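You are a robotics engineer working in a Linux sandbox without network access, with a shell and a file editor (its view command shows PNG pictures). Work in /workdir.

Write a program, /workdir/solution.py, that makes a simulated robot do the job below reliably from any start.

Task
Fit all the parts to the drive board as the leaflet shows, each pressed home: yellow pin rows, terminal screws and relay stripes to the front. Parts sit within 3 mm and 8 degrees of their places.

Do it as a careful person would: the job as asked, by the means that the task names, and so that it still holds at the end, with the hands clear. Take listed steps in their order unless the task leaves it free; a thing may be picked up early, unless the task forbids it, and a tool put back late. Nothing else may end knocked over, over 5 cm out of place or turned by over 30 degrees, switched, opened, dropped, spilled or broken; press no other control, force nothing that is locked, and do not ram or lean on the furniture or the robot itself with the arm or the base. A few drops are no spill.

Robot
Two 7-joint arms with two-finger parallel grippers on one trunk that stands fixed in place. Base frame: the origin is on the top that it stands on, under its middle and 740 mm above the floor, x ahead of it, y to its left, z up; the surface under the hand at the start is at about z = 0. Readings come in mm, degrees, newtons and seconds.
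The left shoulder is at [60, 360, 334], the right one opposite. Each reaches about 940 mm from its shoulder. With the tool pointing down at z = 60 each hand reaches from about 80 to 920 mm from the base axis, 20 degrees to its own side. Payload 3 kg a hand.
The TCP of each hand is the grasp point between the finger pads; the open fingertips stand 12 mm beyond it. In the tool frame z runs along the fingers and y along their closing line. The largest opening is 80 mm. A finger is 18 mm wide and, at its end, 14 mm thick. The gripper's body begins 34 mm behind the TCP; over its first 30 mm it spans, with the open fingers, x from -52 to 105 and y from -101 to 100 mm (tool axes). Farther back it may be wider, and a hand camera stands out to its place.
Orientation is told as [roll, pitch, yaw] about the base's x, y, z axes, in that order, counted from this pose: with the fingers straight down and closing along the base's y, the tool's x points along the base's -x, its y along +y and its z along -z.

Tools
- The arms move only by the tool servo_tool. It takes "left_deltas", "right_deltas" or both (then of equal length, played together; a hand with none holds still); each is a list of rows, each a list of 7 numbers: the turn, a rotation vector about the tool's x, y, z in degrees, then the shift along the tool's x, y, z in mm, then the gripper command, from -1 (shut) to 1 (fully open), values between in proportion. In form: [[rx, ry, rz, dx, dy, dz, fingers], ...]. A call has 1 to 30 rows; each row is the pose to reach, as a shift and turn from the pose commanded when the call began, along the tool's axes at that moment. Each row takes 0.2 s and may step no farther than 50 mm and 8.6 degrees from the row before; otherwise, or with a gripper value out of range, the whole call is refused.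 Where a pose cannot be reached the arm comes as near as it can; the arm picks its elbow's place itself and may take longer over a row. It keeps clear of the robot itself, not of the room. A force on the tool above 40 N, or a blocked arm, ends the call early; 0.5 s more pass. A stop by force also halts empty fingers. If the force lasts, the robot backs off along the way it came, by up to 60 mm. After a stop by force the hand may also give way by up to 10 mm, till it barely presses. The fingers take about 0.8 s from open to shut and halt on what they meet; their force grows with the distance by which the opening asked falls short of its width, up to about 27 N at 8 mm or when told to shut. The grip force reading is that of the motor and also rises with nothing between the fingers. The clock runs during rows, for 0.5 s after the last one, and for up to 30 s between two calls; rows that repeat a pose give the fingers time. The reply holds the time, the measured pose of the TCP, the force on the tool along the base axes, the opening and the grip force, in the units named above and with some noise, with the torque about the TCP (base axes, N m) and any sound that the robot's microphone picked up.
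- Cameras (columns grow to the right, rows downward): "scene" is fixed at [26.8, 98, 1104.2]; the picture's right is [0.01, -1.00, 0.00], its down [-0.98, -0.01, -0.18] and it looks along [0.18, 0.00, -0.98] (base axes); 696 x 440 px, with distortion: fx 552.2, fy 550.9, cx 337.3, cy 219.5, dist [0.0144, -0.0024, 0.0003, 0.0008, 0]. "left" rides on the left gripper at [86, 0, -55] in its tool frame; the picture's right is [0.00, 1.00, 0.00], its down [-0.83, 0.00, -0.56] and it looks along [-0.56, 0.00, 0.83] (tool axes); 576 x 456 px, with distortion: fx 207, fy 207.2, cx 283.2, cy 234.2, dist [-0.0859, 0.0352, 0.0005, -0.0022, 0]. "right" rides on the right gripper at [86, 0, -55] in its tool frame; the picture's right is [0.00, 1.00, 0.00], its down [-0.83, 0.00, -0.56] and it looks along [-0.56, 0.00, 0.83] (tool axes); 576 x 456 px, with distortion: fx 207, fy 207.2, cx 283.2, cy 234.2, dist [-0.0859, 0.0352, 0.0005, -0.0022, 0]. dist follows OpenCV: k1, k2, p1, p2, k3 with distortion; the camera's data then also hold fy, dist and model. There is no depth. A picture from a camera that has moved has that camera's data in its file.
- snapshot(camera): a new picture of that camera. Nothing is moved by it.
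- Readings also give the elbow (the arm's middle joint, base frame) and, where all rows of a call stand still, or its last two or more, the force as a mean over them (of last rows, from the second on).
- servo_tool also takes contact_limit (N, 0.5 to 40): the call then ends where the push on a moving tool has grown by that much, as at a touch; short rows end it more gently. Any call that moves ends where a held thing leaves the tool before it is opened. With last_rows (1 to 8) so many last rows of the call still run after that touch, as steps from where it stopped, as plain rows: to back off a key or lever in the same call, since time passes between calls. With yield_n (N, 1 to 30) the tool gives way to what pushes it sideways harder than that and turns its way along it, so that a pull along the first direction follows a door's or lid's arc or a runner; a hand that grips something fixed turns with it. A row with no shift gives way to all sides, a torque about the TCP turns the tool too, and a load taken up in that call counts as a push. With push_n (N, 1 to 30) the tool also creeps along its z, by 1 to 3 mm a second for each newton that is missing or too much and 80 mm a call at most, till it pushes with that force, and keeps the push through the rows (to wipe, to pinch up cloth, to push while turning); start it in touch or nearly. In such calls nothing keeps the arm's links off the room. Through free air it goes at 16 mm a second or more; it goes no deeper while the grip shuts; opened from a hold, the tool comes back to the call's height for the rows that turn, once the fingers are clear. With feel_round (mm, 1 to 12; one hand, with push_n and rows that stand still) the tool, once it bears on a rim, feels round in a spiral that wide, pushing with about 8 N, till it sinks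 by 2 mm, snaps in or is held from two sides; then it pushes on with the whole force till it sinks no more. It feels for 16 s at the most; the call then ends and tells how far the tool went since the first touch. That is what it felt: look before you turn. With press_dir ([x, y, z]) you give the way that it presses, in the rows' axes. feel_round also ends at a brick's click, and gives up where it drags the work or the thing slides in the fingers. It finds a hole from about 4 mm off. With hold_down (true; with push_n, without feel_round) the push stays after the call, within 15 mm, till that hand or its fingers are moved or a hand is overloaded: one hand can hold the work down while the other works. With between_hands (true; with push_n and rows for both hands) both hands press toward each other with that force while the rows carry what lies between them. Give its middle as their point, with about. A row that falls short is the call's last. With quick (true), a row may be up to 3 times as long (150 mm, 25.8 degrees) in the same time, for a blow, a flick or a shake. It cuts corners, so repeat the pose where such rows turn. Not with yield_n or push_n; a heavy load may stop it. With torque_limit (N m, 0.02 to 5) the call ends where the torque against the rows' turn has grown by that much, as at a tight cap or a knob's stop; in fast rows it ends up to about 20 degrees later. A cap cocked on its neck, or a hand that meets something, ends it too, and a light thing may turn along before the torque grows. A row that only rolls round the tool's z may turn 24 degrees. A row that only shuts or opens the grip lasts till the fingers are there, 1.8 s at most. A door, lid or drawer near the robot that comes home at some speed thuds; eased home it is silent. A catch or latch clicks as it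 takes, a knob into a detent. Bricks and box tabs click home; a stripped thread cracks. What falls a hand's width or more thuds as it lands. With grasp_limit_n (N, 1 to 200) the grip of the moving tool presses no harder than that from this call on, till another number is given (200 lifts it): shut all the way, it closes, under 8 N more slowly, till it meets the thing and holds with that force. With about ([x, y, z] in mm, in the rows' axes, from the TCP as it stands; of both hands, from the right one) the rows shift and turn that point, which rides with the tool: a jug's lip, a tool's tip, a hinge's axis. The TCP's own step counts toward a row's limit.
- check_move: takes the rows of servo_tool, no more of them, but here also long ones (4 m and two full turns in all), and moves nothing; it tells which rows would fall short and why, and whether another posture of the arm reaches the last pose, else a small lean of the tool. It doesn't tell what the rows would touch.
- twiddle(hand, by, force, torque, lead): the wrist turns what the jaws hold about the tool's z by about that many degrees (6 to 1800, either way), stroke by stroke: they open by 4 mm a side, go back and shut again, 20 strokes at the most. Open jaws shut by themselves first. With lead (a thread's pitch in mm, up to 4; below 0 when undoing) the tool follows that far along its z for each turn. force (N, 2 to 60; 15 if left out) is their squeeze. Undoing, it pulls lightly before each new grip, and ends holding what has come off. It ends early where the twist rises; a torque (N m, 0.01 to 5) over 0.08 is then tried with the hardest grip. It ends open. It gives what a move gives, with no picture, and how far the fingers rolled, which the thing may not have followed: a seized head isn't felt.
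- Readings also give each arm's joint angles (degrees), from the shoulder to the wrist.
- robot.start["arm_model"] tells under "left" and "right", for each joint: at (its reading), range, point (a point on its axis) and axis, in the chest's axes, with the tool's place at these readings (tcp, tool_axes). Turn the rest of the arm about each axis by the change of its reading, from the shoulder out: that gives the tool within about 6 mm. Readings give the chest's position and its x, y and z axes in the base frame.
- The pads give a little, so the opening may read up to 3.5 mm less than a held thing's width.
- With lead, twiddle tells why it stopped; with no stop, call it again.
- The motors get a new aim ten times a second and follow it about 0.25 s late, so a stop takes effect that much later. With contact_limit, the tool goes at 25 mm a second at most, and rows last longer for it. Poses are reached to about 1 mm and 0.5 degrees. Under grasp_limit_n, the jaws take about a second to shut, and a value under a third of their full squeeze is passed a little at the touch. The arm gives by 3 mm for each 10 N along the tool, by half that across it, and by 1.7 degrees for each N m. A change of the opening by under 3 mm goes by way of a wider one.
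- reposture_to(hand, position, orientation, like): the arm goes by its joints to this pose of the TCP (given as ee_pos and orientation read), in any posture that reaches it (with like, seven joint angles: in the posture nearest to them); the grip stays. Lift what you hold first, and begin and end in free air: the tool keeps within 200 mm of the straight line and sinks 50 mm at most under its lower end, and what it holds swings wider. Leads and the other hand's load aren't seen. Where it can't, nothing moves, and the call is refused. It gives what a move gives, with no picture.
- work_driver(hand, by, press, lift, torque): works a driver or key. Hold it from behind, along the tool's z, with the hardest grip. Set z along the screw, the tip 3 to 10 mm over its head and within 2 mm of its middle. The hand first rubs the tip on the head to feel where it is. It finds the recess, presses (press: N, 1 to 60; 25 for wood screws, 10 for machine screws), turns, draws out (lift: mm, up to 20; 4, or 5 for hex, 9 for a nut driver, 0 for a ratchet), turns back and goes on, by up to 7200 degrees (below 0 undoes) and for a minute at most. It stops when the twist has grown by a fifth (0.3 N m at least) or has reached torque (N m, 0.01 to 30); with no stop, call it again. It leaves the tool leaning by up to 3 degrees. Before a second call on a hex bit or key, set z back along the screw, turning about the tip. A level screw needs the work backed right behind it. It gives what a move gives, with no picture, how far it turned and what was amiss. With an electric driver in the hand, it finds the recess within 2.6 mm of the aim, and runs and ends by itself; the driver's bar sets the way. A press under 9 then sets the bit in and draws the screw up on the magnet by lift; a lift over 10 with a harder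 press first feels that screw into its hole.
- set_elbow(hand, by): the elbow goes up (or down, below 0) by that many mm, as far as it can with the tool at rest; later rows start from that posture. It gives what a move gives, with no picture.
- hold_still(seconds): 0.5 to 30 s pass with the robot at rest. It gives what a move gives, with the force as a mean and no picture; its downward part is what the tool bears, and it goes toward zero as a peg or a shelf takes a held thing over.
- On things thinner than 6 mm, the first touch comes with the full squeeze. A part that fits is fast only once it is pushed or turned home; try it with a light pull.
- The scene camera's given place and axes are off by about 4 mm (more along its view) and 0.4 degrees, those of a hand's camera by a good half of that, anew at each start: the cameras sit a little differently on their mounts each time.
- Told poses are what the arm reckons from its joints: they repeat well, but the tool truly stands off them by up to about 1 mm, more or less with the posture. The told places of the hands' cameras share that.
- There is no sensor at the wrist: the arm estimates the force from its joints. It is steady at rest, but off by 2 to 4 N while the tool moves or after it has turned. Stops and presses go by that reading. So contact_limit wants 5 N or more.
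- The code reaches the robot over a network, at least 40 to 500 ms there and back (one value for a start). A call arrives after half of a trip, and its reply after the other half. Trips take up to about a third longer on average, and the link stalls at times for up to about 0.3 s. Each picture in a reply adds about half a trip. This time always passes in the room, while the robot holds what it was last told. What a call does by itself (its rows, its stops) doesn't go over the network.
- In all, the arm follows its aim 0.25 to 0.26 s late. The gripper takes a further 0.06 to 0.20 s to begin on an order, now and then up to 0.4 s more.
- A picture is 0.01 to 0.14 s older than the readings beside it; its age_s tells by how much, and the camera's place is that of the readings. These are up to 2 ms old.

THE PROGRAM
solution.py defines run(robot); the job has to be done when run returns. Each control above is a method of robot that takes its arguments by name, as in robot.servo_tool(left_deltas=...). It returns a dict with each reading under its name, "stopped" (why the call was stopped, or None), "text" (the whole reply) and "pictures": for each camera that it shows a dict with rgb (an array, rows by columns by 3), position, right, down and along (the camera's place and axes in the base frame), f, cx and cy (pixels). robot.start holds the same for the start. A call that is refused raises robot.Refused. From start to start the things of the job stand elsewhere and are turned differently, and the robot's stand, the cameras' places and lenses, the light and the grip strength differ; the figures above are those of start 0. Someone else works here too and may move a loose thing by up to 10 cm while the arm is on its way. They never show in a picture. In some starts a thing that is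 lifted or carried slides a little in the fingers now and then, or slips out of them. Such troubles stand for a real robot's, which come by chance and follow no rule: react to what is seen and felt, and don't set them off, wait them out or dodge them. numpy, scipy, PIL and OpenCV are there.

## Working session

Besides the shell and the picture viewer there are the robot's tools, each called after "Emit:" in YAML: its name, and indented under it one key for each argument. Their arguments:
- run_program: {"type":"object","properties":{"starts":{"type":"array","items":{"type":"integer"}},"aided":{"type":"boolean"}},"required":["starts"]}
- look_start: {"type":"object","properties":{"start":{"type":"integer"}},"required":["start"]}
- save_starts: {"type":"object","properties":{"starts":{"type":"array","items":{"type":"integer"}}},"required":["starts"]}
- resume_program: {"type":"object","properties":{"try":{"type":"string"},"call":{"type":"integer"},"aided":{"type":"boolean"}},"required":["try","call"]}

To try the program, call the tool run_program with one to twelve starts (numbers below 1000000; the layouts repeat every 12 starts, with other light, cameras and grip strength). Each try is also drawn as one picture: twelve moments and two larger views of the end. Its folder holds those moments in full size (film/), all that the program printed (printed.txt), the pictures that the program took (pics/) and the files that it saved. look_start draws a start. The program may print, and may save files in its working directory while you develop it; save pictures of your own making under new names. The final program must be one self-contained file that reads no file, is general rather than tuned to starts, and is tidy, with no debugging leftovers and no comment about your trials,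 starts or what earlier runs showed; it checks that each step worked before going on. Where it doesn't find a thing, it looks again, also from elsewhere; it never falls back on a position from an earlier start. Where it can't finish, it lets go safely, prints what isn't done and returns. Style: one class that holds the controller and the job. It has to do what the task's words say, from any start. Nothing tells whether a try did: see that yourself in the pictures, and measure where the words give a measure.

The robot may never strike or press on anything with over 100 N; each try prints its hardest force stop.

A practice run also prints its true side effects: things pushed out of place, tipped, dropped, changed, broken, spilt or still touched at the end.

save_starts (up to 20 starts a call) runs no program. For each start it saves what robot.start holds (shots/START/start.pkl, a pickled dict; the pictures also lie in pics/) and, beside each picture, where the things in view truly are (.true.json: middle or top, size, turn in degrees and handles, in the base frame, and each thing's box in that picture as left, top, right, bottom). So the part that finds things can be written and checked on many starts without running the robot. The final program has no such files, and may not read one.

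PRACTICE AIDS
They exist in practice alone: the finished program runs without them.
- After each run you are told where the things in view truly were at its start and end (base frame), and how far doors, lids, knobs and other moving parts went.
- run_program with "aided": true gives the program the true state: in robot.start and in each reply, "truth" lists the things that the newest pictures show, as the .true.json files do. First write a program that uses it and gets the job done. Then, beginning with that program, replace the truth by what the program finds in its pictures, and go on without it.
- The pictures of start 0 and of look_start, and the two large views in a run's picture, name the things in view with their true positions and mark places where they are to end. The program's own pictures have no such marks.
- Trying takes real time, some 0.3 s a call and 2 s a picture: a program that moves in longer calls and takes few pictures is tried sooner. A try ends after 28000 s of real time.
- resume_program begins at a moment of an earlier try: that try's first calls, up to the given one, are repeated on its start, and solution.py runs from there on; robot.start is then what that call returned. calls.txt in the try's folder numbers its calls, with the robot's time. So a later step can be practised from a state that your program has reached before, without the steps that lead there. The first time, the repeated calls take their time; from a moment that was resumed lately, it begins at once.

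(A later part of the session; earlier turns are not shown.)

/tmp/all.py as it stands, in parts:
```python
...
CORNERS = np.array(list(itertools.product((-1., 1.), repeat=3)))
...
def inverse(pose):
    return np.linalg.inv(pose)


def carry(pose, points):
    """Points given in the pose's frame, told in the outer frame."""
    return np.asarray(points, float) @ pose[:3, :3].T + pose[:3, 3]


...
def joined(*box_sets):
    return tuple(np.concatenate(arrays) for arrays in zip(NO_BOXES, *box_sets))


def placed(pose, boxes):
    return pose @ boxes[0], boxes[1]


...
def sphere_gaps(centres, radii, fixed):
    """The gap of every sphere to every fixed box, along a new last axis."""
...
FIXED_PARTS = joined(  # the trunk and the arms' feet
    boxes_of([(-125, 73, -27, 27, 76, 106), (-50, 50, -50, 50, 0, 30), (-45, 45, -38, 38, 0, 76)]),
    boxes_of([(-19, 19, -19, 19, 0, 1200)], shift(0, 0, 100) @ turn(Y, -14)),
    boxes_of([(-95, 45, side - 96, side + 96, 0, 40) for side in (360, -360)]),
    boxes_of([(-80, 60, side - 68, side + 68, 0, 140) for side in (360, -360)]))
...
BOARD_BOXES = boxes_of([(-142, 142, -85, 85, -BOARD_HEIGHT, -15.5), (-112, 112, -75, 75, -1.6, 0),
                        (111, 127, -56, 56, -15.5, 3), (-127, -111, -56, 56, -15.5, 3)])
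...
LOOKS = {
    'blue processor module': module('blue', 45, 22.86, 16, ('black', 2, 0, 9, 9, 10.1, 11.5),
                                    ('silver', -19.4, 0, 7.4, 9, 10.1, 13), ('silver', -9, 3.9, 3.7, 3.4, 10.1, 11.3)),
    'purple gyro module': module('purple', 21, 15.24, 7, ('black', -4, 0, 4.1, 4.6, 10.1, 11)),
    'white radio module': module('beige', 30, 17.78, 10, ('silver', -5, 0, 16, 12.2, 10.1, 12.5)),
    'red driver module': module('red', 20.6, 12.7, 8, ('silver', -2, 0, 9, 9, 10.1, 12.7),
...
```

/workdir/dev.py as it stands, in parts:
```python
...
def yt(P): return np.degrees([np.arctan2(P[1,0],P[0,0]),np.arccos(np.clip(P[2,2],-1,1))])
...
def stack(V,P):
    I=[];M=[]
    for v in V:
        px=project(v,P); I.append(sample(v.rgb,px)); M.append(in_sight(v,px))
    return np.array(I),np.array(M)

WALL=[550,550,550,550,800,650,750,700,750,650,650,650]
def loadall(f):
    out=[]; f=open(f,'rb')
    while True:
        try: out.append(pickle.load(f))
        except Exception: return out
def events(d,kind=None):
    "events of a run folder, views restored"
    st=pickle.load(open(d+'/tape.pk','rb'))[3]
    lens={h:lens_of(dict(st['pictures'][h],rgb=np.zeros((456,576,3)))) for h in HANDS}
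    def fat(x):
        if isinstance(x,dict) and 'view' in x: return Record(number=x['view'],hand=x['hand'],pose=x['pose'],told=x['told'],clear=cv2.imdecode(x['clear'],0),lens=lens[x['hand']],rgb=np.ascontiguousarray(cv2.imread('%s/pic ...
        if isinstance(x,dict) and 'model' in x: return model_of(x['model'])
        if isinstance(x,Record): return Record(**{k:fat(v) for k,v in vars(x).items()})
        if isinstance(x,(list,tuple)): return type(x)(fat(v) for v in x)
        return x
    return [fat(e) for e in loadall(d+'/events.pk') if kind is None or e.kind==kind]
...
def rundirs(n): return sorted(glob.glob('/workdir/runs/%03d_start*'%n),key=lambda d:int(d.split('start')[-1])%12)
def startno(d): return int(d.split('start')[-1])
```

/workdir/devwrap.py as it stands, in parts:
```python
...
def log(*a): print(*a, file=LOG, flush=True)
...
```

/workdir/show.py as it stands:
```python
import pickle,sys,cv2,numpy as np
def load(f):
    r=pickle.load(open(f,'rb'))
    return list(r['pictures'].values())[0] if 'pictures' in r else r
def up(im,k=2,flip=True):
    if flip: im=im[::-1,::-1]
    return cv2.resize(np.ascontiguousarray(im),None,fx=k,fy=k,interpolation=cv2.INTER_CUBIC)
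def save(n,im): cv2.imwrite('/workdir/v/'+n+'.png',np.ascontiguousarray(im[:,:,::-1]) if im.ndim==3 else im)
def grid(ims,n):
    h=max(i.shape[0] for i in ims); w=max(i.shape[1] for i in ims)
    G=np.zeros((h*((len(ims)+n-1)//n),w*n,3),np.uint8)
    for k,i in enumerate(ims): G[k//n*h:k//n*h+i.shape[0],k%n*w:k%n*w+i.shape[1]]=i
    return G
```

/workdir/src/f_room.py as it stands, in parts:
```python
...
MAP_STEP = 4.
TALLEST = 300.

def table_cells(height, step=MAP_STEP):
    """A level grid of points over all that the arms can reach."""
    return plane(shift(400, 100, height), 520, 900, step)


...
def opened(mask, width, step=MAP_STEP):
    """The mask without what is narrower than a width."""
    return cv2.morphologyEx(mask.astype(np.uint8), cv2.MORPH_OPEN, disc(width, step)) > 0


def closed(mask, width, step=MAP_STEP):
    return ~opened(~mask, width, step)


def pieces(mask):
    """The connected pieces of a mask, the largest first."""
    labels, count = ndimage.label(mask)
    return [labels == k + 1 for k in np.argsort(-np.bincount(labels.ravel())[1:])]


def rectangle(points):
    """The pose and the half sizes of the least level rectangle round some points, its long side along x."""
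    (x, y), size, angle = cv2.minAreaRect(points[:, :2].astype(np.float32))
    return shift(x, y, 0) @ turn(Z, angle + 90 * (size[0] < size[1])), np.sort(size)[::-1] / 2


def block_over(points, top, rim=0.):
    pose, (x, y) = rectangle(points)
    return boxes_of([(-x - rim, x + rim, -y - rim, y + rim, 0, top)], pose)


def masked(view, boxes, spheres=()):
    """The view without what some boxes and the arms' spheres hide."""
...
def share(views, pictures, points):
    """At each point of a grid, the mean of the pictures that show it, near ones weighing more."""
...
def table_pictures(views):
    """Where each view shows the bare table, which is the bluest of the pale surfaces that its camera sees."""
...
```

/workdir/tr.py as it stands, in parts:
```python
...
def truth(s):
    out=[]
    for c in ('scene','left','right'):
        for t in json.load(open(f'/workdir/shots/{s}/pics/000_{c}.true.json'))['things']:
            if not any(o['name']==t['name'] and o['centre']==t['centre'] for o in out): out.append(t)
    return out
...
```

Emit:
run_program:
  starts: [48,49,50,51,52,53,54,55,56,57,58,59]
  aided: true

```text
start 48: the program ran to its end; ended at 57 s after 28 calls; force stops 0; side effects: none; picture: runs/012_start48/film.png
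truly, at the start (base frame, mm): blue processor module middle [225.0, 228.0, 20.0], turned -19.0 degrees; purple gyro module middle [417.0, 501.0, 5.0], turned 83.0 degrees; white radio module middle [194.0, 424.0, 6.0], turned -70.0 degrees; red driver module middle [445.0, 360.0, 11.0], turned 20.0 degrees; green terminal plug middle [214.0, 157.0, 6.0], turned 84.0 degrees; red driver module middle [442.0, 452.0, 11.0], turned -9.0 degrees; green terminal plug middle [256.0, -167.0, 10.0], turned -68.0 degrees; red driver module middle [418.0, 19.0, 11.0], turned 131.0 degrees; green terminal plug middle [149.0, 106.0, 10.0], turned 160.0 degrees; orange terminal plug middle [185.0, -167.0, 10.0], turned 58.0 degrees; black relay middle [428.0, -66.0, 23.0], turned -90.0 degrees; black relay middle [426.0, -244.0, 18.0], turned -82.0 degrees; red blade fuse middle [290.0, -275.0, 2.0], turned 140.0 degrees; blue blade fuse middle [475.0, -54.0, 2.0], turned -94.0 degrees; yellow blade fuse middle [417.0, 45.0, 2.0], turned 43.0 degrees; leaflet middle [584.0, 209.0, 133.0], turned -87.0 degrees
truly, at the end (base frame, mm): blue processor module middle [225.0, 228.0, 20.0], turned -19.0 degrees; purple gyro module middle [417.0, 501.0, 5.0], turned 83.0 degrees; white radio module middle [194.0, 424.0, 6.0], turned -70.0 degrees; red driver module middle [445.0, 360.0, 11.0], turned 20.0 degrees; green terminal plug middle [214.0, 157.0, 6.0], turned 84.0 degrees; red driver module middle [442.0, 452.0, 11.0], turned -9.0 degrees; green terminal plug middle [256.0, -167.0, 10.0], turned -68.0 degrees; red driver module middle [418.0, 19.0, 11.0], turned 131.0 degrees; green terminal plug middle [149.0, 106.0, 10.0], turned 160.0 degrees; orange terminal plug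 middle [185.0, -167.0, 10.0], turned 58.0 degrees; black relay middle [428.0, -66.0, 23.0], turned -90.0 degrees; black relay middle [426.0, -244.0, 18.0], turned -82.0 degrees; red blade fuse middle [290.0, -275.0, 2.0], turned 140.0 degrees; blue blade fuse middle [475.0, -54.0, 2.0], turned -94.0 degrees; yellow blade fuse middle [417.0, 45.0, 2.0], turned 43.0 degrees; black clamp knob middle [270.0, -495.0, 92.0], turned -90.0 degrees

start 49: the program ran to its end; ended at 50 s after 29 calls; force stops 0; side effects: none; picture: runs/012_start49/film.png
truly, at the start (base frame, mm): blue processor module middle [431.0, 295.0, 7.0], turned -100.0 degrees; purple gyro module middle [352.0, 391.0, 19.0], turned 164.0 degrees; white radio module middle [416.0, 84.0, 9.0], turned -13.0 degrees; red driver module middle [455.0, 416.0, 11.0], turned 18.0 degrees; green terminal plug middle [138.0, 27.0, 10.0], turned -34.0 degrees; red driver module middle [398.0, 517.0, 11.0], turned -117.0 degrees; green terminal plug middle [397.0, -133.0, 10.0], turned 74.0 degrees; red driver module middle [454.0, 485.0, 11.0], turned 167.0 degrees; black relay middle [390.0, 7.0, 24.0], turned -13.0 degrees; black relay middle [323.0, -108.0, 23.0], turned 86.0 degrees; red blade fuse middle [141.0, 94.0, 2.0], turned 47.0 degrees; blue blade fuse middle [408.0, -96.0, 2.0], turned 79.0 degrees; yellow blade fuse middle [434.0, 183.0, 2.0], turned -115.0 degrees; leaflet middle [587.0, 79.0, 133.0], turned -95.0 degrees; module pad middle [283.0, 386.0, 7.0], turned -95.0 degrees; slotted pad middle [267.0, -104.0, 8.0], turned -94.0 degrees
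truly, at the end (base frame, mm): blue processor module middle [431.0, 295.0, 7.0], turned -100.0 degrees; purple gyro module middle [352.0, 391.0, 19.0], turned 164.0 degrees; white radio module middle [416.0, 84.0, 9.0], turned -13.0 degrees; red driver module middle [455.0, 416.0, 11.0], turned 18.0 degrees; green terminal plug middle [138.0, 27.0, 10.0], turned -34.0 degrees; red driver module middle [398.0, 517.0, 11.0], turned -117.0 degrees; green terminal plug middle [397.0, -133.0, 10.0], turned 74.0 degrees; red driver module middle [454.0, 485.0, 11.0], turned 167.0 degrees; green terminal plug middle [281.0, -264.0, 10.0], turned -93.0 degrees; orange terminal plug middle [264.0, -222.0, 10.0], turned 16.0 degrees; black relay middle [390.0, 7.0, 24.0], turned -13.0 degrees; black relay middle [323.0, -108.0, 23.0], turned 86.0 degrees; red blade fuse middle [141.0, 94.0, 2.0], turned 47.0 degrees; blue blade fuse middle [408.0, -96.0, 2.0], turned 79.0 degrees; yellow blade fuse middle [434.0, 183.0, 2.0], turned -115.0 degrees; black clamp knob middle [270.0, -495.0, 92.0], turned -90.0 degrees

start 50: the program ran to its end; ended at 47 s after 28 calls; force stops 0; side effects: none; picture: runs/012_start50/film.png
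truly, at the start (base frame, mm): blue processor module middle [398.0, 294.0, 10.0], turned -22.0 degrees; purple gyro module middle [246.0, 453.0, 19.0], turned 159.0 degrees; white radio module middle [193.0, 300.0, 6.0], turned 138.0 degrees; red driver module middle [440.0, 379.0, 8.0], turned 133.0 degrees; green terminal plug middle [478.0, -123.0, 10.0], turned 10.0 degrees; red driver module middle [421.0, 474.0, 11.0], turned -36.0 degrees; green terminal plug middle [221.0, -270.0, 10.0], turned -49.0 degrees; red driver module middle [336.0, 522.0, 11.0], turned 9.0 degrees; green terminal plug middle [83.0, -65.0, 10.0], turned 7.0 degrees; orange terminal plug middle [449.0, 62.0, 10.0], turned -92.0 degrees; black relay middle [398.0, -25.0, 12.0], turned 1.0 degrees; black relay middle [382.0, -132.0, 23.0], turned 89.0 degrees; red blade fuse middle [461.0, 21.0, 2.0], turned -50.0 degrees; blue blade fuse middle [412.0, 191.0, 6.0], turned 10.0 degrees; yellow blade fuse middle [287.0, -14.0, 2.0], turned 40.0 degrees; module pad middle [320.0, 402.0, 7.0], turned -90.0 degrees
truly, at the end (base frame, mm): blue processor module middle [398.0, 294.0, 10.0], turned -22.0 degrees; purple gyro module middle [246.0, 453.0, 19.0], turned 159.0 degrees; white radio module middle [193.0, 300.0, 6.0], turned 138.0 degrees; red driver module middle [440.0, 379.0, 8.0], turned 133.0 degrees; green terminal plug middle [478.0, -123.0, 10.0], turned 10.0 degrees; red driver module middle [421.0, 474.0, 11.0], turned -36.0 degrees; green terminal plug middle [221.0, -270.0, 10.0], turned -49.0 degrees; red driver module middle [336.0, 522.0, 11.0], turned 9.0 degrees; green terminal plug middle [83.0, -65.0, 10.0], turned 7.0 degrees; orange terminal plug middle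 [449.0, 62.0, 10.0], turned -92.0 degrees; black relay middle [398.0, -25.0, 12.0], turned 1.0 degrees; black relay middle [382.0, -132.0, 23.0], turned 89.0 degrees; red blade fuse middle [461.0, 21.0, 2.0], turned -50.0 degrees; blue blade fuse middle [412.0, 191.0, 6.0], turned 10.0 degrees; yellow blade fuse middle [287.0, -14.0, 2.0], turned 40.0 degrees; black clamp knob middle [270.0, -495.0, 92.0], turned -90.0 degrees

start 51: the program ran to its end; ended at 53 s after 29 calls; force stops 0; side effects: none; picture: runs/012_start51/film.png
truly, at the start (base frame, mm): blue processor module middle [336.0, 431.0, 12.0], turned 99.0 degrees; purple gyro module middle [315.0, 333.0, 5.0], turned 55.0 degrees; white radio module middle [286.0, 344.0, 6.0], turned 164.0 degrees; red driver module middle [392.0, 302.0, 11.0], turned -144.0 degrees; green terminal plug middle [187.0, -162.0, 10.0], turned 76.0 degrees; red driver module middle [189.0, 214.0, 11.0], turned -177.0 degrees; green terminal plug middle [143.0, -47.0, 10.0], turned 70.0 degrees; red driver module middle [423.0, 203.0, 11.0], turned 33.0 degrees; green terminal plug middle [449.0, -92.0, 10.0], turned -146.0 degrees; orange terminal plug middle [506.0, -193.0, 10.0], turned 99.0 degrees; black relay middle [392.0, 12.0, 24.0], turned -32.0 degrees; black relay middle [376.0, -122.0, 23.0], turned 90.0 degrees; red blade fuse middle [319.0, -31.0, 2.0], turned -157.0 degrees; blue blade fuse middle [452.0, -135.0, 2.0], turned -20.0 degrees; yellow blade fuse middle [140.0, 57.0, 2.0], turned 169.0 degrees; leaflet middle [605.0, 88.0, 133.0], turned -98.0 degrees
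truly, at the end (base frame, mm): blue processor module middle [336.0, 431.0, 12.0], turned 99.0 degrees; purple gyro module middle [315.0, 333.0, 5.0], turned 55.0 degrees; white radio module middle [286.0, 344.0, 6.0], turned 164.0 degrees; red driver module middle [392.0, 302.0, 11.0], turned -144.0 degrees; green terminal plug middle [187.0, -162.0, 10.0], turned 76.0 degrees; red driver module middle [189.0, 214.0, 11.0], turned -177.0 degrees; green terminal plug middle [143.0, -47.0, 10.0], turned 70.0 degrees; red driver module middle [423.0, 203.0, 11.0], turned 33.0 degrees; green terminal plug middle [449.0, -92.0, 10.0], turned -146.0 degrees; orange terminal plug middle [506.0, -193.0, 10.0], turned 99.0 degrees; black relay middle [392.0, 12.0, 24.0], turned -32.0 degrees; black relay middle [376.0, -122.0, 23.0], turned 90.0 degrees; red blade fuse middle [319.0, -31.0, 2.0], turned -157.0 degrees; blue blade fuse middle [452.0, -135.0, 2.0], turned -20.0 degrees; yellow blade fuse middle [140.0, 57.0, 2.0], turned 169.0 degrees; black clamp knob middle [270.0, -495.0, 92.0], turned -90.0 degrees

start 52: the program ran to its end; ended at 62 s after 36 calls; force stops 0; side effects: none; picture: runs/012_start52/film.png
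truly, at the start (base frame, mm): blue processor module middle [189.0, 699.0, 21.0], turned 167.0 degrees; purple gyro module middle [127.0, 614.0, 5.0], turned -168.0 degrees; white radio module middle [385.0, 678.0, 6.0], turned -174.0 degrees; red driver module middle [378.0, 545.0, 11.0], turned 135.0 degrees; green terminal plug middle [271.0, -31.0, 10.0], turned 5.0 degrees; red driver module middle [150.0, 448.0, 11.0], turned -93.0 degrees; green terminal plug middle [403.0, 409.0, 10.0], turned 36.0 degrees; red driver module middle [125.0, 544.0, 11.0], turned 39.0 degrees; green terminal plug middle [479.0, 195.0, 10.0], turned 144.0 degrees; orange terminal plug middle [415.0, 259.0, 10.0], turned 45.0 degrees; black relay middle [291.0, 221.0, 12.0], turned -169.0 degrees; black relay middle [311.0, 119.0, 23.0], turned 93.0 degrees; red blade fuse middle [160.0, 161.0, 2.0], turned 9.0 degrees; blue blade fuse middle [36.0, 98.0, 2.0], turned -45.0 degrees; yellow blade fuse middle [406.0, 314.0, 2.0], turned -134.0 degrees; module pad middle [270.0, 652.0, 7.0], turned -90.0 degrees
truly, at the end (base frame, mm): blue processor module middle [189.0, 699.0, 21.0], turned 167.0 degrees; white radio module middle [385.0, 678.0, 6.0], turned -174.0 degrees; red driver module middle [378.0, 545.0, 11.0], turned 135.0 degrees; green terminal plug middle [271.0, -31.0, 10.0], turned 5.0 degrees; green terminal plug middle [403.0, 409.0, 10.0], turned 36.0 degrees; green terminal plug middle [479.0, 195.0, 10.0], turned 144.0 degrees; orange terminal plug middle [415.0, 259.0, 10.0], turned 45.0 degrees; black relay middle [291.0, 221.0, 12.0], turned -169.0 degrees; black relay middle [311.0, 119.0, 23.0], turned 93.0 degrees; red blade fuse middle [160.0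, 161.0, 2.0], turned 9.0 degrees; blue blade fuse middle [36.0, 98.0, 2.0], turned -45.0 degrees; yellow blade fuse middle [406.0, 314.0, 2.0], turned -134.0 degrees; black clamp knob middle [220.0, -245.0, 92.0], turned -90.0 degrees; blue contact lid middle [220.0, -245.0, 77.0], turned -90.0 degrees; scorched cell middle [206.0, -259.0, 42.0], turned -90.0 degrees; green cell middle [234.0, -231.0, 42.0], turned -90.0 degrees

start 53: the program ran to its end; ended at 53 s after 29 calls; force stops 0; side effects: none; picture: runs/012_start53/film.png
truly, at the start (base frame, mm): blue processor module middle [350.0, 458.0, 21.0], turned -14.0 degrees; purple gyro module middle [132.0, 468.0, 5.0], turned 77.0 degrees; white radio module middle [198.0, 277.0, 6.0], turned -31.0 degrees; red driver module middle [419.0, 597.0, 11.0], turned -91.0 degrees; green terminal plug middle [185.0, -171.0, 10.0], turned 23.0 degrees; red driver module middle [447.0, 417.0, 11.0], turned -25.0 degrees; green terminal plug middle [252.0, 99.0, 16.0], turned -120.0 degrees; red driver module middle [452.0, 519.0, 11.0], turned -8.0 degrees; green terminal plug middle [409.0, -111.0, 10.0], turned 140.0 degrees; orange terminal plug middle [440.0, 21.0, 10.0], turned 14.0 degrees; black relay middle [342.0, 102.0, 24.0], turned -101.0 degrees; black relay middle [336.0, -47.0, 23.0], turned 86.0 degrees; red blade fuse middle [402.0, 30.0, 2.0], turned 133.0 degrees; blue blade fuse middle [446.0, -48.0, 2.0], turned 97.0 degrees; yellow blade fuse middle [154.0, 83.0, 2.0], turned 134.0 degrees; leaflet middle [586.0, 161.0, 133.0], turned -92.0 degrees
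truly, at the end (base frame, mm): blue processor module middle [350.0, 458.0, 21.0], turned -14.0 degrees; red driver module middle [419.0, 597.0, 11.0], turned -91.0 degrees; green terminal plug middle [185.0, -171.0, 10.0], turned 23.0 degrees; red driver module middle [447.0, 417.0, 11.0], turned -25.0 degrees; green terminal plug middle [252.0, 99.0, 16.0], turned -120.0 degrees; red driver module middle [452.0, 519.0, 11.0], turned -8.0 degrees; green terminal plug middle [409.0, -111.0, 10.0], turned 140.0 degrees; orange terminal plug middle [440.0, 21.0, 10.0], turned 14.0 degrees; black relay middle [342.0, 102.0, 24.0], turned -101.0 degrees; black relay middle [336.0, -47.0, 23.0], turned 86.0 degrees; red blade fuse middle [402.0, 30.0, 2.0], turned 133.0 degrees; blue blade fuse middle [446.0, -48.0, 2.0], turned 97.0 degrees; yellow blade fuse middle [154.0, 83.0, 2.0], turned 134.0 degrees; black clamp knob middle [270.0, -395.0, 92.0], turned -90.0 degrees; blue contact lid middle [270.0, -395.0, 77.0], turned -90.0 degrees; green cell middle [284.0, -381.0, 42.0], turned -90.0 degrees

start 54: the program ran to its end; ended at 50 s after 28 calls; force stops 0; side effects: none; picture: runs/012_start54/film.png
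truly, at the start (base frame, mm): blue processor module middle [443.0, 633.0, 7.0], turned -4.0 degrees; purple gyro module middle [305.0, 584.0, 19.0], turned 21.0 degrees; white radio module middle [208.0, 608.0, 6.0], turned -63.0 degrees; red driver module middle [205.0, 564.0, 11.0], turned 68.0 degrees; green terminal plug middle [401.0, 217.0, 16.0], turned -173.0 degrees; red driver module middle [241.0, 737.0, 4.0], turned -180.0 degrees; green terminal plug middle [460.0, 248.0, 10.0], turned -111.0 degrees; red driver module middle [395.0, 469.0, 17.0], turned -99.0 degrees; green terminal plug middle [87.0, 225.0, 10.0], turned 123.0 degrees; orange terminal plug middle [417.0, 182.0, 10.0], turned 74.0 degrees; black relay middle [346.0, 94.0, 23.0], turned -91.0 degrees; black relay middle [346.0, 42.0, 23.0], turned 89.0 degrees; red blade fuse middle [383.0, 115.0, 2.0], turned 81.0 degrees; blue blade fuse middle [456.0, 148.0, 2.0], turned -160.0 degrees; yellow blade fuse middle [411.0, 337.0, 6.0], turned 171.0 degrees; leaflet middle [620.0, 291.0, 133.0], turned -95.0 degrees
truly, at the end (base frame, mm): blue processor module middle [443.0, 633.0, 7.0], turned -4.0 degrees; green terminal plug middle [401.0, 217.0, 16.0], turned -173.0 degrees; green terminal plug middle [460.0, 248.0, 10.0], turned -111.0 degrees; red driver module middle [395.0, 469.0, 17.0], turned -99.0 degrees; green terminal plug middle [87.0, 225.0, 10.0], turned 123.0 degrees; orange terminal plug middle [417.0, 182.0, 10.0], turned 74.0 degrees; black relay middle [346.0, 94.0, 23.0], turned -91.0 degrees; black relay middle [346.0, 42.0, 23.0], turned 89.0 degrees; red blade fuse middle [383.0, 115.0, 2.0], turned 81.0 degrees; blue blade fuse middle [456.0, 148.0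, 2.0], turned -160.0 degrees; yellow blade fuse middle [411.0, 337.0, 6.0], turned 171.0 degrees; black clamp knob middle [270.0, -295.0, 92.0], turned -90.0 degrees; blue contact lid middle [270.0, -295.0, 77.0], turned -90.0 degrees; battery case middle [270.0, -295.0, 51.0], turned -90.0 degrees; new cell middle [290.0, -155.0, 37.0], turned 60.0 degrees; scrap tray middle [280.0, -445.0, 14.0], turned -90.0 degrees

start 55: the program ran to its end; ended at 69 s after 36 calls; force stops 0; side effects: none; picture: runs/012_start55/film.png
truly, at the start (base frame, mm): purple gyro module middle [410.0, 472.0, 5.0], turned 142.0 degrees; red driver module middle [366.0, 526.0, 11.0], turned 97.0 degrees; green terminal plug middle [449.0, -76.0, 10.0], turned 166.0 degrees; red driver module middle [297.0, 498.0, 25.0], turned -137.0 degrees; green terminal plug middle [149.0, 256.0, 10.0], turned -135.0 degrees; green terminal plug middle [228.0, -105.0, 10.0], turned -116.0 degrees; orange terminal plug middle [379.0, 324.0, 10.0], turned -49.0 degrees; black relay middle [353.0, 90.0, 23.0], turned -92.0 degrees; black relay middle [351.0, 39.0, 23.0], turned 88.0 degrees; red blade fuse middle [42.0, 218.0, 2.0], turned 44.0 degrees; blue blade fuse middle [198.0, 148.0, 8.0], turned 151.0 degrees; yellow blade fuse middle [128.0, -65.0, 2.0], turned 31.0 degrees; module pad middle [275.0, 540.0, 7.0], turned -88.0 degrees; leaflet middle [520.0, 198.0, 133.0], turned -93.0 degrees; slotted pad middle [295.0, 40.0, 8.0], turned -92.0 degrees; leaflet middle [504.0, -345.0, 133.0], turned -90.0 degrees
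truly, at the end (base frame, mm): purple gyro module middle [410.0, 472.0, 5.0], turned 142.0 degrees; red driver module middle [366.0, 526.0, 11.0], turned 97.0 degrees; green terminal plug middle [449.0, -76.0, 10.0], turned 166.0 degrees; red driver module middle [297.0, 498.0, 25.0], turned -137.0 degrees; green terminal plug middle [149.0, 256.0, 10.0], turned -135.0 degrees; red driver module middle [229.0, 593.0, 25.0], turned -38.0 degrees; green terminal plug middle [228.0, -105.0, 10.0], turned -116.0 degrees; orange terminal plug middle [379.0, 324.0, 10.0], turned -49.0 degrees; black relay middle [353.0, 90.0, 23.0], turned -92.0 degrees; black relay middle [351.0, 39.0, 23.0], turned 88.0 degrees; red blade fuse middle [42.0, 218.0, 2.0], turned 44.0 degrees; blue blade fuse middle [198.0, 148.0, 8.0], turned 151.0 degrees; yellow blade fuse middle [128.0, -65.0, 2.0], turned 31.0 degrees; black clamp knob middle [220.0, -345.0, 92.0], turned -90.0 degrees; blue contact lid middle [220.0, -345.0, 77.0], turned -90.0 degrees; leaflet middle [504.0, -345.0, 133.0], turned -90.0 degrees

start 56: the program ran to its end; ended at 48 s after 28 calls; force stops 0; side effects: none; picture: runs/012_start56/film.png
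truly, at the start (base frame, mm): purple gyro module middle [197.0, 419.0, 5.0], turned -83.0 degrees; white radio module middle [229.0, 575.0, 6.0], turned -16.0 degrees; red driver module middle [382.0, 741.0, -2.0], turned 180.0 degrees; green terminal plug middle [358.0, -43.0, 10.0], turned 130.0 degrees; red driver module middle [205.0, 515.0, 11.0], turned 106.0 degrees; green terminal plug middle [457.0, 113.0, 10.0], turned 156.0 degrees; red driver module middle [297.0, 564.0, 25.0], turned -117.0 degrees; green terminal plug middle [171.0, 9.0, 10.0], turned 81.0 degrees; orange terminal plug middle [454.0, 43.0, 10.0], turned 52.0 degrees; black relay middle [358.0, 201.0, 24.0], turned 96.0 degrees; black relay middle [376.0, 78.0, 23.0], turned 90.0 degrees; red blade fuse middle [178.0, 179.0, 2.0], turned -4.0 degrees; blue blade fuse middle [438.0, 275.0, 2.0], turned 120.0 degrees; yellow blade fuse middle [133.0, -41.0, 2.0], turned 50.0 degrees; leaflet middle [609.0, 351.0, 133.0], turned -94.0 degrees; module pad middle [376.0, 621.0, 7.0], turned -92.0 degrees
truly, at the end (base frame, mm): purple gyro module middle [197.0, 419.0, 5.0], turned -83.0 degrees; white radio module middle [229.0, 575.0, 6.0], turned -16.0 degrees; green terminal plug middle [358.0, -43.0, 10.0], turned 130.0 degrees; red driver module middle [205.0, 515.0, 11.0], turned 106.0 degrees; green terminal plug middle [457.0, 113.0, 10.0], turned 156.0 degrees; red driver module middle [297.0, 564.0, 25.0], turned -117.0 degrees; green terminal plug middle [171.0, 9.0, 10.0], turned 81.0 degrees; orange terminal plug middle [454.0, 43.0, 10.0], turned 52.0 degrees; black relay middle [358.0, 201.0, 24.0], turned 96.0 degrees; black relay middle [376.0, 78.0, 23.0], turned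 90.0 degrees; blue blade fuse middle [438.0, 275.0, 2.0], turned 120.0 degrees; yellow blade fuse middle [133.0, -41.0, 2.0], turned 50.0 degrees; black clamp knob middle [270.0, -295.0, 92.0], turned -90.0 degrees; blue contact lid middle [270.0, -295.0, 77.0], turned -90.0 degrees; battery case middle [270.0, -295.0, 51.0], turned -90.0 degrees; new cell middle [290.0, -155.0, 37.0], turned 60.0 degrees

start 57: the program ran to its end; ended at 55 s after 29 calls; force stops 0; side effects: none; picture: runs/012_start57/film.png
truly, at the start (base frame, mm): blue processor module middle [456.0, 445.0, 7.0], turned -126.0 degrees; purple gyro module middle [260.0, 606.0, 5.0], turned -158.0 degrees; white radio module middle [554.0, 458.0, 6.0], turned 116.0 degrees; red driver module middle [334.0, 397.0, 11.0], turned -79.0 degrees; green terminal plug middle [468.0, -58.0, 10.0], turned 24.0 degrees; red driver module middle [394.0, 635.0, 7.0], turned 85.0 degrees; green terminal plug middle [249.0, 87.0, 10.0], turned 110.0 degrees; red driver module middle [248.0, 398.0, 11.0], turned -89.0 degrees; green terminal plug middle [479.0, 141.0, 10.0], turned 87.0 degrees; orange terminal plug middle [310.0, 87.0, 10.0], turned 168.0 degrees; black relay middle [376.0, 30.0, 23.0], turned -90.0 degrees; black relay middle [413.0, -146.0, 18.0], turned -91.0 degrees; red blade fuse middle [214.0, 187.0, 2.0], turned -84.0 degrees; blue blade fuse middle [108.0, 19.0, 2.0], turned 176.0 degrees; yellow blade fuse middle [178.0, 205.0, 2.0], turned -150.0 degrees; leaflet middle [630.0, 179.0, 133.0], turned -92.0 degrees
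truly, at the end (base frame, mm): blue processor module middle [456.0, 445.0, 7.0], turned -126.0 degrees; purple gyro module middle [260.0, 606.0, 5.0], turned -158.0 degrees; white radio module middle [554.0, 458.0, 6.0], turned 116.0 degrees; red driver module middle [334.0, 397.0, 11.0], turned -79.0 degrees; green terminal plug middle [468.0, -58.0, 10.0], turned 24.0 degrees; red driver module middle [394.0, 635.0, 7.0], turned 85.0 degrees; green terminal plug middle [249.0, 87.0, 10.0], turned 110.0 degrees; red driver module middle [248.0, 398.0, 11.0], turned -89.0 degrees; green terminal plug middle [479.0, 141.0, 10.0], turned 87.0 degrees; orange terminal plug middle [310.0, 87.0, 10.0], turned 168.0 degrees; black relay middle [376.0, 30.0, 23.0], turned -90.0 degrees; black relay middle [413.0, -146.0, 18.0], turned -91.0 degrees; red blade fuse middle [214.0, 187.0, 2.0], turned -84.0 degrees; blue blade fuse middle [108.0, 19.0, 2.0], turned 176.0 degrees; yellow blade fuse middle [178.0, 205.0, 2.0], turned -150.0 degrees; black clamp knob middle [270.0, -395.0, 92.0], turned -90.0 degrees

start 58: the program ran to its end; ended at 48 s after 29 calls; force stops 0; side effects: none; picture: runs/012_start58/film.png
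truly, at the start (base frame, mm): blue processor module middle [454.0, 364.0, 7.0], turned -80.0 degrees; purple gyro module middle [429.0, 437.0, 5.0], turned 172.0 degrees; white radio module middle [150.0, 225.0, 6.0], turned -70.0 degrees; red driver module middle [455.0, 558.0, 11.0], turned -147.0 degrees; green terminal plug middle [337.0, -144.0, 10.0], turned -109.0 degrees; red driver module middle [440.0, 246.0, 11.0], turned 151.0 degrees; green terminal plug middle [270.0, 106.0, 16.0], turned -105.0 degrees; red driver module middle [361.0, 602.0, 7.0], turned 15.0 degrees; green terminal plug middle [429.0, -174.0, 10.0], turned -6.0 degrees; orange terminal plug middle [177.0, -172.0, 10.0], turned -140.0 degrees; black relay middle [444.0, 169.0, 18.0], turned -41.0 degrees; black relay middle [376.0, -22.0, 23.0], turned 90.0 degrees; red blade fuse middle [458.0, 2.0, 2.0], turned 173.0 degrees; blue blade fuse middle [376.0, -144.0, 2.0], turned -25.0 degrees; yellow blade fuse middle [118.0, 95.0, 2.0], turned -20.0 degrees; leaflet middle [612.0, 271.0, 133.0], turned -88.0 degrees
truly, at the end (base frame, mm): blue processor module middle [454.0, 364.0, 7.0], turned -80.0 degrees; purple gyro module middle [429.0, 437.0, 5.0], turned 172.0 degrees; white radio module middle [150.0, 225.0, 6.0], turned -70.0 degrees; red driver module middle [455.0, 558.0, 11.0], turned -147.0 degrees; green terminal plug middle [337.0, -144.0, 10.0], turned -109.0 degrees; red driver module middle [440.0, 246.0, 11.0], turned 151.0 degrees; green terminal plug middle [270.0, 106.0, 16.0], turned -105.0 degrees; red driver module middle [361.0, 602.0, 7.0], turned 15.0 degrees; green terminal plug middle [429.0, -174.0, 10.0], turned -6.0 degrees; orange terminal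 plug middle [177.0, -172.0, 10.0], turned -140.0 degrees; black relay middle [444.0, 169.0, 18.0], turned -41.0 degrees; black relay middle [376.0, -22.0, 23.0], turned 90.0 degrees; red blade fuse middle [458.0, 2.0, 2.0], turned 173.0 degrees; blue blade fuse middle [376.0, -144.0, 2.0], turned -25.0 degrees; yellow blade fuse middle [118.0, 95.0, 2.0], turned -20.0 degrees; black clamp knob middle [270.0, -395.0, 92.0], turned -90.0 degrees

start 59: the program ran to its end; ended at 60 s after 29 calls; force stops 0; side effects: none; picture: runs/012_start59/film.png
truly, at the start (base frame, mm): blue processor module middle [180.0, 213.0, 7.0], turned -29.0 degrees; red driver module middle [305.0, 393.0, 11.0], turned 30.0 degrees; green terminal plug middle [434.0, 214.0, 10.0], turned -173.0 degrees; red driver module middle [442.0, 586.0, 11.0], turned 0.0 degrees; green terminal plug middle [157.0, -34.0, 10.0], turned -125.0 degrees; red driver module middle [328.0, 611.0, 11.0], turned -1.0 degrees; green terminal plug middle [205.0, -67.0, 10.0], turned -9.0 degrees; orange terminal plug middle [171.0, -96.0, 10.0], turned 84.0 degrees; black relay middle [381.0, 110.0, 24.0], turned -56.0 degrees; black relay middle [376.0, -22.0, 23.0], turned 90.0 degrees; red blade fuse middle [455.0, 12.0, 2.0], turned 78.0 degrees; blue blade fuse middle [454.0, 171.0, 2.0], turned 55.0 degrees; yellow blade fuse middle [201.0, -148.0, 2.0], turned 162.0 degrees; leaflet middle [617.0, 288.0, 133.0], turned -93.0 degrees; module pad middle [320.0, 502.0, 7.0], turned -90.0 degrees; leaflet middle [554.0, -395.0, 133.0], turned -90.0 degrees
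truly, at the end (base frame, mm): blue processor module middle [180.0, 213.0, 7.0], turned -29.0 degrees; red driver module middle [305.0, 393.0, 11.0], turned 30.0 degrees; green terminal plug middle [434.0, 214.0, 10.0], turned -173.0 degrees; red driver module middle [442.0, 586.0, 11.0], turned 0.0 degrees; green terminal plug middle [157.0, -34.0, 10.0], turned -125.0 degrees; red driver module middle [328.0, 611.0, 11.0], turned -1.0 degrees; green terminal plug middle [205.0, -67.0, 10.0], turned -9.0 degrees; orange terminal plug middle [171.0, -96.0, 10.0], turned 84.0 degrees; black relay middle [381.0, 110.0, 24.0], turned -56.0 degrees; black relay middle [376.0, -22.0, 23.0], turned 90.0 degrees; red blade fuse middle [455.0, 12.0, 2.0], turned 78.0 degrees; blue blade fuse middle [454.0, 171.0, 2.0], turned 55.0 degrees; yellow blade fuse middle [201.0, -148.0, 2.0], turned 162.0 degrees; black clamp knob middle [270.0, -395.0, 92.0], turned -90.0 degrees; blue contact lid middle [270.0, -395.0, 77.0], turned -90.0 degrees; new cell middle [290.0, -255.0, 37.0], turned 60.0 degrees
```

```bash
cd /workdir && cat > a.py <<'E'
from dev import *
import re
TR={}
for d in rundirs(12):
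    s=startno(d); e=events(d)[0]; L=open(d+'/log.txt').read()
    w=e.walls[0][:,:3,3]-e.walls[1]; 
    print(s,len(e.views),w[1,0],w[2,1]-WALL[s%12],e.walls[0][3,1,3]+e.walls[1][3,1],None if e.board is None else (e.board[:2,3]-(0,WALL[s%12]),yt(e.board)[0].round(1)),'servo',sorted(map(float,re.findall(r'servo.*dq (\S+)',L)))[-4:],'rep',sorted(map(float,re.findall(r'repos.*dq (\S+)',L)))[-2:],re.findall('SETBACK.*|REFUSED.*',L),re.findall(r' t \S+ (\d+ \d+)',L)[-1])
    T=TR.setdefault(s%12,[])
    for n,name,kw,r in loadall(d+'/tape.pk'):
        for t in (r.get('truth') or []) if isinstance(r,dict) else []:
            if not any(o['name']==t['name'] and np.abs(np.subtract(o['centre'],t['centre'])).max()<5 for o in T): T.append(t)
    print('    ',sum(t['name'] in LOOKS for t in T),[(t['name'],t['centre']) for t in T if t['name'] in LOOKS and ('gyro' in t['name'] or 'radio' in t['name'])] if s%12==11 else '')
pickle.dump(TR,open('truth.pkl','wb'))
print([ (t['name'],t['size']) for t in TR[6] if t['name'] not in LOOKS]); print(TR[6][5])
E
python3 a.py
```

```text
[ WARN:0@0.502] global loadsave.cpp:275 findDecoder imread_('/workdir/runs/012_start48/pics/006_right.png'): can't open/read file: check file path/integrity
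Traceback (most recent call last):
  File "/workdir/a.py", line 5, in <module>
    s=startno(d); e=events(d)[0]; L=open(d+'/log.txt').read()
                    ~~~~~~^^^
  File "/workdir/dev.py", line 83, in events
    return [fat(e) for e in loadall(d+'/events.pk') if kind is None or e.kind==kind]
            ~~~^^^
  File "/workdir/dev.py", line 80, in fat
    if isinstance(x,Record): return Record(**{k:fat(v) for k,v in vars(x).items()})
                                                ~~~^^^
  File "/workdir/dev.py", line 81, in fat
    if isinstance(x,(list,tuple)): return type(x)(fat(v) for v in x)
                                          ~~~~~~~^^^^^^^^^^^^^^^^^^^
  File "/workdir/dev.py", line 81, in <genexpr>
    if isinstance(x,(list,tuple)): return type(x)(fat(v) for v in x)
                                                  ~~~^^^
  File "/workdir/dev.py", line 78, in fat
    if isinstance(x,dict) and 'view' in x: return Record(number=x['view'],hand=x['hand'],pose=x['pose'],told=x['told'],clear=cv2.imdecode(x['clear'],0),lens=lens[x['hand']],rgb=np.ascontiguousarray(cv2.imread('%s/pics/%03d_%s.png'%(d,x['view'],x['hand']))[...,::-1]))
                                                                                                                                                                                                      ~~~~~~~~~~~~~~~~~~~~~~~~~~~~~~~~~~~~~~~~~~~~~~~~~~~~~~~~~^^^^^^^^^^
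TypeError: 'NoneType' object is not subscriptable
```

```bash
cd /workdir && ls runs/012_start48/pics | grep png | tr '\n' ' '; cut -c1-250 runs/012_start48/log.txt | head -12; head -8 runs/012_start48/calls.txt; grep -h REFUSED runs/012*/log.txt | cut -c1-330
```

```text
000_left.png 000_right.png 000_scene.png 003_left.png 007_right.png 010_right.png 012_right.png 015_right.png 017_right.png 024_right.png 031_left.png 033_left.png 036_left.png   #1 servo l 5 [536.1, 315.9, 350.2] [0.0, -0.1, -0.1] [4, -13, 2, 130, 0, 62, 5] dq 0.0 F [-0.7, -0.2, 1.5] w 0.0 30.7  t 2.2 1 1 
  #2 repos l 0 [478.6, 360.4, 662.8] [0.0, -0.3, 0.0] [2, -15, -1, 85, 0, 110, 0] dq 2.0 F [-1.5, -0.5, 0.4] w 0.0 30.9  t 4.5 2 1 
  #4 servo r 5 [500.6, -194.2, 350.2] [0.0, -0.2, 0.0] [14, -14, 6, 131, 2, 62, 19] dq 0.0 F [-1.0, -0.4, 1.2] w 0.0 31.5  t 7.1 4 1 
  #5 repos r 0 [478.4, -359.6, 662.9] [0.1, -0.3, 0.0] [0, -15, 0, 85, 0, 110, 0] dq 0.0 F [-0.7, 2.3, 1.2] w 0.0 30.5  t 9.5 5 1 
  #7 servo r 12 [590.1, -296.7, 337.0] [-3.3, 12.6, 20.8] [5, 4, 4, 111, -6, 77, -10] dq 0.0 F [-1.3, 0.8, 2.6] w 0.0 31.5  t 13.6 8 1 
  #9 servo r 9 [592.2, -41.6, 336.6] [-3.5, 12.6, 20.7] [20, 22, 14, 87, -6, 85, 13] dq 0.0 F [-0.9, -0.7, 1.9] w 0.0 31.2  t 17.0 11 1 
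  #11 servo r 10 [291.5, -44.0, 337.9] [-3.5, 12.5, 20.7] [28, -22, 22, 136, 11, 77, 23] dq 0.0 F [-0.4, 0.7, 2.7] w 0.0 31.6  t 20.6 12 1 
  #13 servo r 9 [285.8, 214.7, 337.3] [-3.6, 12.7, 20.7] [39, 22, 33, 90, -4, 82, 51] dq 1.0 F [-0.3, 0.5, 1.9] w 0.0 31.2  t 24.0 14 1 
  #15 servo r 1 [286.0, 214.2, 353.3] [-3.4, 12.6, 20.7] [39, 22, 33, 88, -4, 84, 51] dq 0.0 F [0.1, 1.2, 2.0] w 0.0 31.1  t 25.8 16 1 
  #16 repos r 0 [495.7, 70.5, 426.8] [3.3, 12.1, 92.4] [20, 20, 34, 79, -16, 95, -39] dq 2.0 F [-1.2, -2.0, 2.1] w 0.0 31.0  t 29.0 17 1 
  #17 repos r 0 [260.4, 404.2, 347.3] [2.2, 18.1, -65.1] [35, 63, 78, 63, -57, 75, -200] dq 4.0 F [0.5, -2.3, 3.8] w 0.0 30.9  t 33.9 19 1 
  #18 servo r 1 [260.2, 403.0, 332.3] [2.3, 18.1, -65.1] [34, 64, 78, 65, -57, 73, -199] dq 0.0 F [0.5, -1.1, 2.6] w 0.0 31.1  t 35.0 20 1 
1 2.2 s servo_tool
2 4.5 s reposture_to
3 4.9 s snapshot
4 7.1 s servo_tool
5 9.5 s reposture_to
6 10.0 s snapshot
7 13.6 s servo_tool
8 14.0 s snapshot
```

```bash
cd /workdir && python3 - <<'E'
p='dev.py'; s=open(p).read()
s=s.replace("""    def fat(x):
""","""    files=picfiles(d)
    def fat(x):
""").replace("cv2.imread('%s/pics/%03d_%s.png'%(d,x['view'],x['hand']))","cv2.imread(files.get(x['view'],d+'/pics/000_%s.png'%x['hand']))")
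s+='''def picfiles(d):
    F=sorted(glob.glob(d+'/pics/*.png'),key=lambda f:int(os.path.basename(f).split('_')[0])); N=[n for n,name,kw,r in loadall(d+'/tape.pk') if name=='snapshot']
    return dict(zip(N,F[len(F)-len(N):]))
'''
open(p,'w').write(s)
E
python3 a.py
```

```text
48 12 737.0 -4.0 -774.0 (array([ 318., -412.]), -90.0) servo [0.0, 0.0, 1.0, 1.0] rep [2.0, 4.0] [] 32 2
     15 
49 12 733.0 -4.0 -774.0 (array([ 318., -412.]), -90.0) servo [0.0, 0.0, 0.0, 1.0] rep [2.0, 4.0] [] 29 2
     15 
50 12 741.0 -4.0 -774.0 (array([ 322., -410.]), -90.0) servo [0.0, 0.0, 1.0, 1.0] rep [2.0, 4.0] [] 29 2
     15 
51 12 737.0 -8.0 -774.0 (array([ 322., -412.]), -90.0) servo [0.0, 0.0, 1.0, 1.0] rep [2.0, 3.0] [] 29 2
     15 
52 12 689.0 -6.0 -774.0 (array([ 266., -410.]), -90.0) servo [1.0, 1.0, 1.0, 2.0] rep [4.0, 4.0] [] 37 2
     15 
53 12 737.0 -4.0 -774.0 (array([ 318., -412.]), -90.0) servo [0.0, 0.0, 1.0, 1.0] rep [2.0, 4.0] [] 31 2
     15 
54 12 733.0 -4.0 -774.0 (array([ 322., -410.]), -90.0) servo [0.0, 0.0, 1.0, 1.0] rep [2.0, 3.0] [] 31 2
     15 
55 12 689.0 -2.0 -774.0 (array([ 266., -408.]), -90.0) servo [0.0, 0.0, 0.0, 0.0] rep [3.0, 6.0] [] 38 2
     15 
56 12 737.0 -4.0 -774.0 (array([ 322., -410.]), -90.0) servo [1.0, 1.0, 1.0, 1.0] rep [2.0, 5.0] [] 29 2
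     15 
57 12 733.0 -4.0 -774.0 (array([ 318., -408.]), -90.0) servo [0.0, 0.0, 1.0, 1.0] rep [2.0, 3.0] [] 30 1
     15 
58 12 737.0 0.0 -774.0 (array([ 318., -412.]), -90.0) servo [0.0, 0.0, 1.0, 1.0] rep [2.0, 3.0] [] 30 2
     15 
59 12 737.0 -4.0 -774.0 (array([ 318., -408.]), -90.0) servo [0.0, 0.0, 1.0, 1.0] rep [2.0, 4.0] [] 30 1
     15 [('white radio module', [145.0, 521.0, 6.0]), ('purple gyro module', [139.0, 478.0, 5.0])]
[('leaflet', [420.0, 193.0, 265.0]), ('leaflet', [420.0, 193.0, 265.0]), ('new cell', [18.0, 18.0, 65.0]), ('slotted pad', [160.0, 164.0, 15.0]), ('module pad', [160.0, 164.0, 14.0]), ('green cell', [18.0, 18.0, 65.0]), ('black clamp knob', [28.0, 28.0, 16.0])]
{'name': 'red driver module', 'centre': [241.0, 737.0, 4.0], 'size': [21.0, 15.0, 22.0], 'yaw': -180.0, 'tilt': 71, 'foot_top_z': [-7.0, 15.0]}
```

```bash
cd /workdir
cat >> src/f_room.py <<'E'


def find_pads(views):
    """The pink foam pads."""
    step = 1.5
    cells = table_cells(PAD_HEIGHT, step)
    pink = share(views, [(blue < -.03) & (green < -.03) for blue, green in map(tints, views)], cells) > .7
    return joined(*[block_over(cells[piece], PAD_HEIGHT, step / 2)
                    for piece in pieces(opened(closed(opened(pink, 12, step), 45, step), 70, step))])


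def covered(cells, boxes, rim):
    """Which cells of a level grid lie within a rim of some boxes."""
    return (sphere_gaps(cells, rim, boxes) <= 0).any(-1)


def find_clutter(views, known):
    """Boxes, layer on layer, round whatever else hides the table from the views."""
    views = [masked(view, known) for view in views]
    pictures, cells, layer = table_pictures(views), table_cells(1), 25
    standing = (share(views, pictures, cells) < .2) & ~covered(cells, known, 12) & (cells[..., 0] > 0)
    standing, boxes = opened(standing, 36), []
    for height in np.arange(0, TALLEST, layer):
        standing &= share(views, pictures, table_cells(height)) < .2
        parts = [cells[piece] for piece in pieces(standing)]
        while parts:
            points = parts.pop()
            pose, half = rectangle(points)
            along = carry(inverse(pose), points)[:, 0]
            if half[0] > 40 and len(points) * MAP_STEP ** 2 < .75 * 4 * half.prod():
                parts += [points[along < 0], points[along >= 0]]
            elif len(points) > 3:
                boxes.append(block_over(points, height + layer, 4))
    return joined(*boxes)
E
sed -i 's/^TALLEST = 300\./TALLEST = 300.\nPAD_HEIGHT = 14.5/' src/f_room.py
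cat > a.py <<'E'
from dev import *
TR=pickle.load(open('truth.pkl','rb'))
def topx(P): return np.stack([(1000-P[...,1])/4,(920-P[...,0])/4],-1)
def drawb(im,B,col=None):
    for P,h in zip(*B):
        top=P[2,3]+h[2]; c=col or tuple(int(x) for x in cv2.applyColorMap(np.uint8([[min(255,top*.85)]]),cv2.COLORMAP_JET)[0,0,::-1])
        cv2.polylines(im,[cv2.convexHull(topx(carry(P,CORNERS*h)).round().astype(np.int32))],True,c)
ims=[]
for d in rundirs(12):
    s=startno(d); e=events(d)[0]; t=time.time()
    pads=find_pads(e.views); t1=time.time()-t; known=joined(FIXED_PARTS,pads,placed(e.board,BOARD_BOXES),(e.walls[0][1:],e.walls[1][1:]))
    C=find_clutter(e.views,known)
    print(s,round(t1,1),round(time.time()-t,1),len(C[0]),[(P[:2,3].round(),yt(P)[0].round()%90,(2*h[:2]).round()) for P,h in zip(*pads)],[(t['centre'][:2],t['yaw']%90) for t in TR[s%12] if 'pad' in t['name']])
    V=[masked(v,known) for v in e.views]; m=share(V,table_pictures(V),table_cells(0)); im=np.ascontiguousarray(np.dstack([(m*200).astype(np.uint8)]*3).transpose(1,0,2)[::-1])
    drawb(im,C); drawb(im,pads,(255,100,200))
    ims.append(im[30:])
save('a',grid(ims,3))
E
python3 a.py
```

```text
48 1.9 5.1 192 [(array([318., 401.]), 0.0, array([165., 162.])), (array([ 371., -118.]), 0.0, array([165., 159.])), (array([ 281., -651.]), 0.0, array([142.,  97.]))] [([372.0, -118.0], 0.0), ([320.0, 402.0], 0.0)]
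49 1.6 4.4 284 [(array([ 266., -105.]), 85.0, array([165., 162.])), (array([282., 385.]), 85.0, array([164., 157.])), (array([ 280., -652.]), 0.0, array([141.,  97.]))] [([283.0, 386.0], 85.0), ([267.0, -104.0], 86.0)]
50 1.6 4.6 219 [(array([323., 402.]), 0.0, array([162., 162.])), (array([ 329., -126.]), 89.0, array([167., 158.])), (array([ 284., -648.]), 0.0, array([138.,  96.]))] [([320.0, 402.0], 0.0), ([326.0, -131.0], 89.0)]
51 1.7 4.5 243 [(array([ 320., -120.]), 0.0, array([164., 160.])), (array([422., 412.]), 8.0, array([163., 160.])), (array([ 281., -648.]), 0.0, array([140.,  96.]))] [([320.0, -122.0], 0.0), ([421.0, 415.0], 8.0)]
52 1.9 4.9 252 [(array([267., 650.]), 0.0, array([165., 159.])), (array([ 227., -398.]), 2.0, array([127.,  97.]))] [([270.0, 652.0], 0.0), ([255.0, 116.0], 3.0)]
53 1.8 5.1 333 [(array([317., 499.]), 0.0, array([162., 160.])), (array([278., -47.]), 86.0, array([163., 161.])), (array([ 281., -551.]), 0.0, array([130.,  96.]))] [([280.0, -43.0], 86.0), ([320.0, 502.0], 0.0)]
54 1.7 5.0 324 [(array([320., 600.]), 0.0, array([162., 159.])), (array([290.,  41.]), 87.0, array([164., 158.])), (array([ 281., -449.]), 0.0, array([124.,  96.]))] [([290.0, 43.0], 89.0), ([320.0, 602.0], 0.0)]
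55 1.7 4.9 262 [(array([273., 541.]), 1.0, array([169., 162.])), (array([ 227., -498.]), 0.0, array([132.,  99.])), (array([327.,  60.]), 0.0, array([78., 72.]))] [([275.0, 540.0], 2.0), ([295.0, 40.0], 88.0)]
56 1.9 5.6 298 [(array([376., 614.]), 88.0, array([162., 160.])), (array([319.,  68.]), 0.0, array([160., 140.])), (array([ 281., -449.]), 0.0, array([130.,  90.]))] [([376.0, 621.0], 88.0), ([320.0, 78.0], 0.0)]
57 1.9 5.4 246 [(array([318., 504.]), 0.0, array([162., 160.])), (array([319., -26.]), 0.0, array([164., 154.])), (array([ 278., -546.]), 0.0, array([130.,  98.]))] [([320.0, -22.0], 0.0), ([320.0, 502.0], 0.0)]
58 1.9 5.4 303 [(array([301., 491.]), 4.0, array([165., 162.])), (array([318., -23.]), 0.0, array([164., 160.])), (array([ 278., -548.]), 0.0, array([130.,  97.]))] [([320.0, -22.0], 0.0), ([303.0, 492.0], 4.0)]
59 2.1 5.6 304 [(array([320., 500.]), 0.0, array([165., 164.])), (array([318., -36.]), 0.0, array([162., 129.])), (array([ 282., -549.]), 0.0, array([123.,  97.]))] [([320.0, 502.0], 0.0), ([320.0, -22.0], 0.0)]
```

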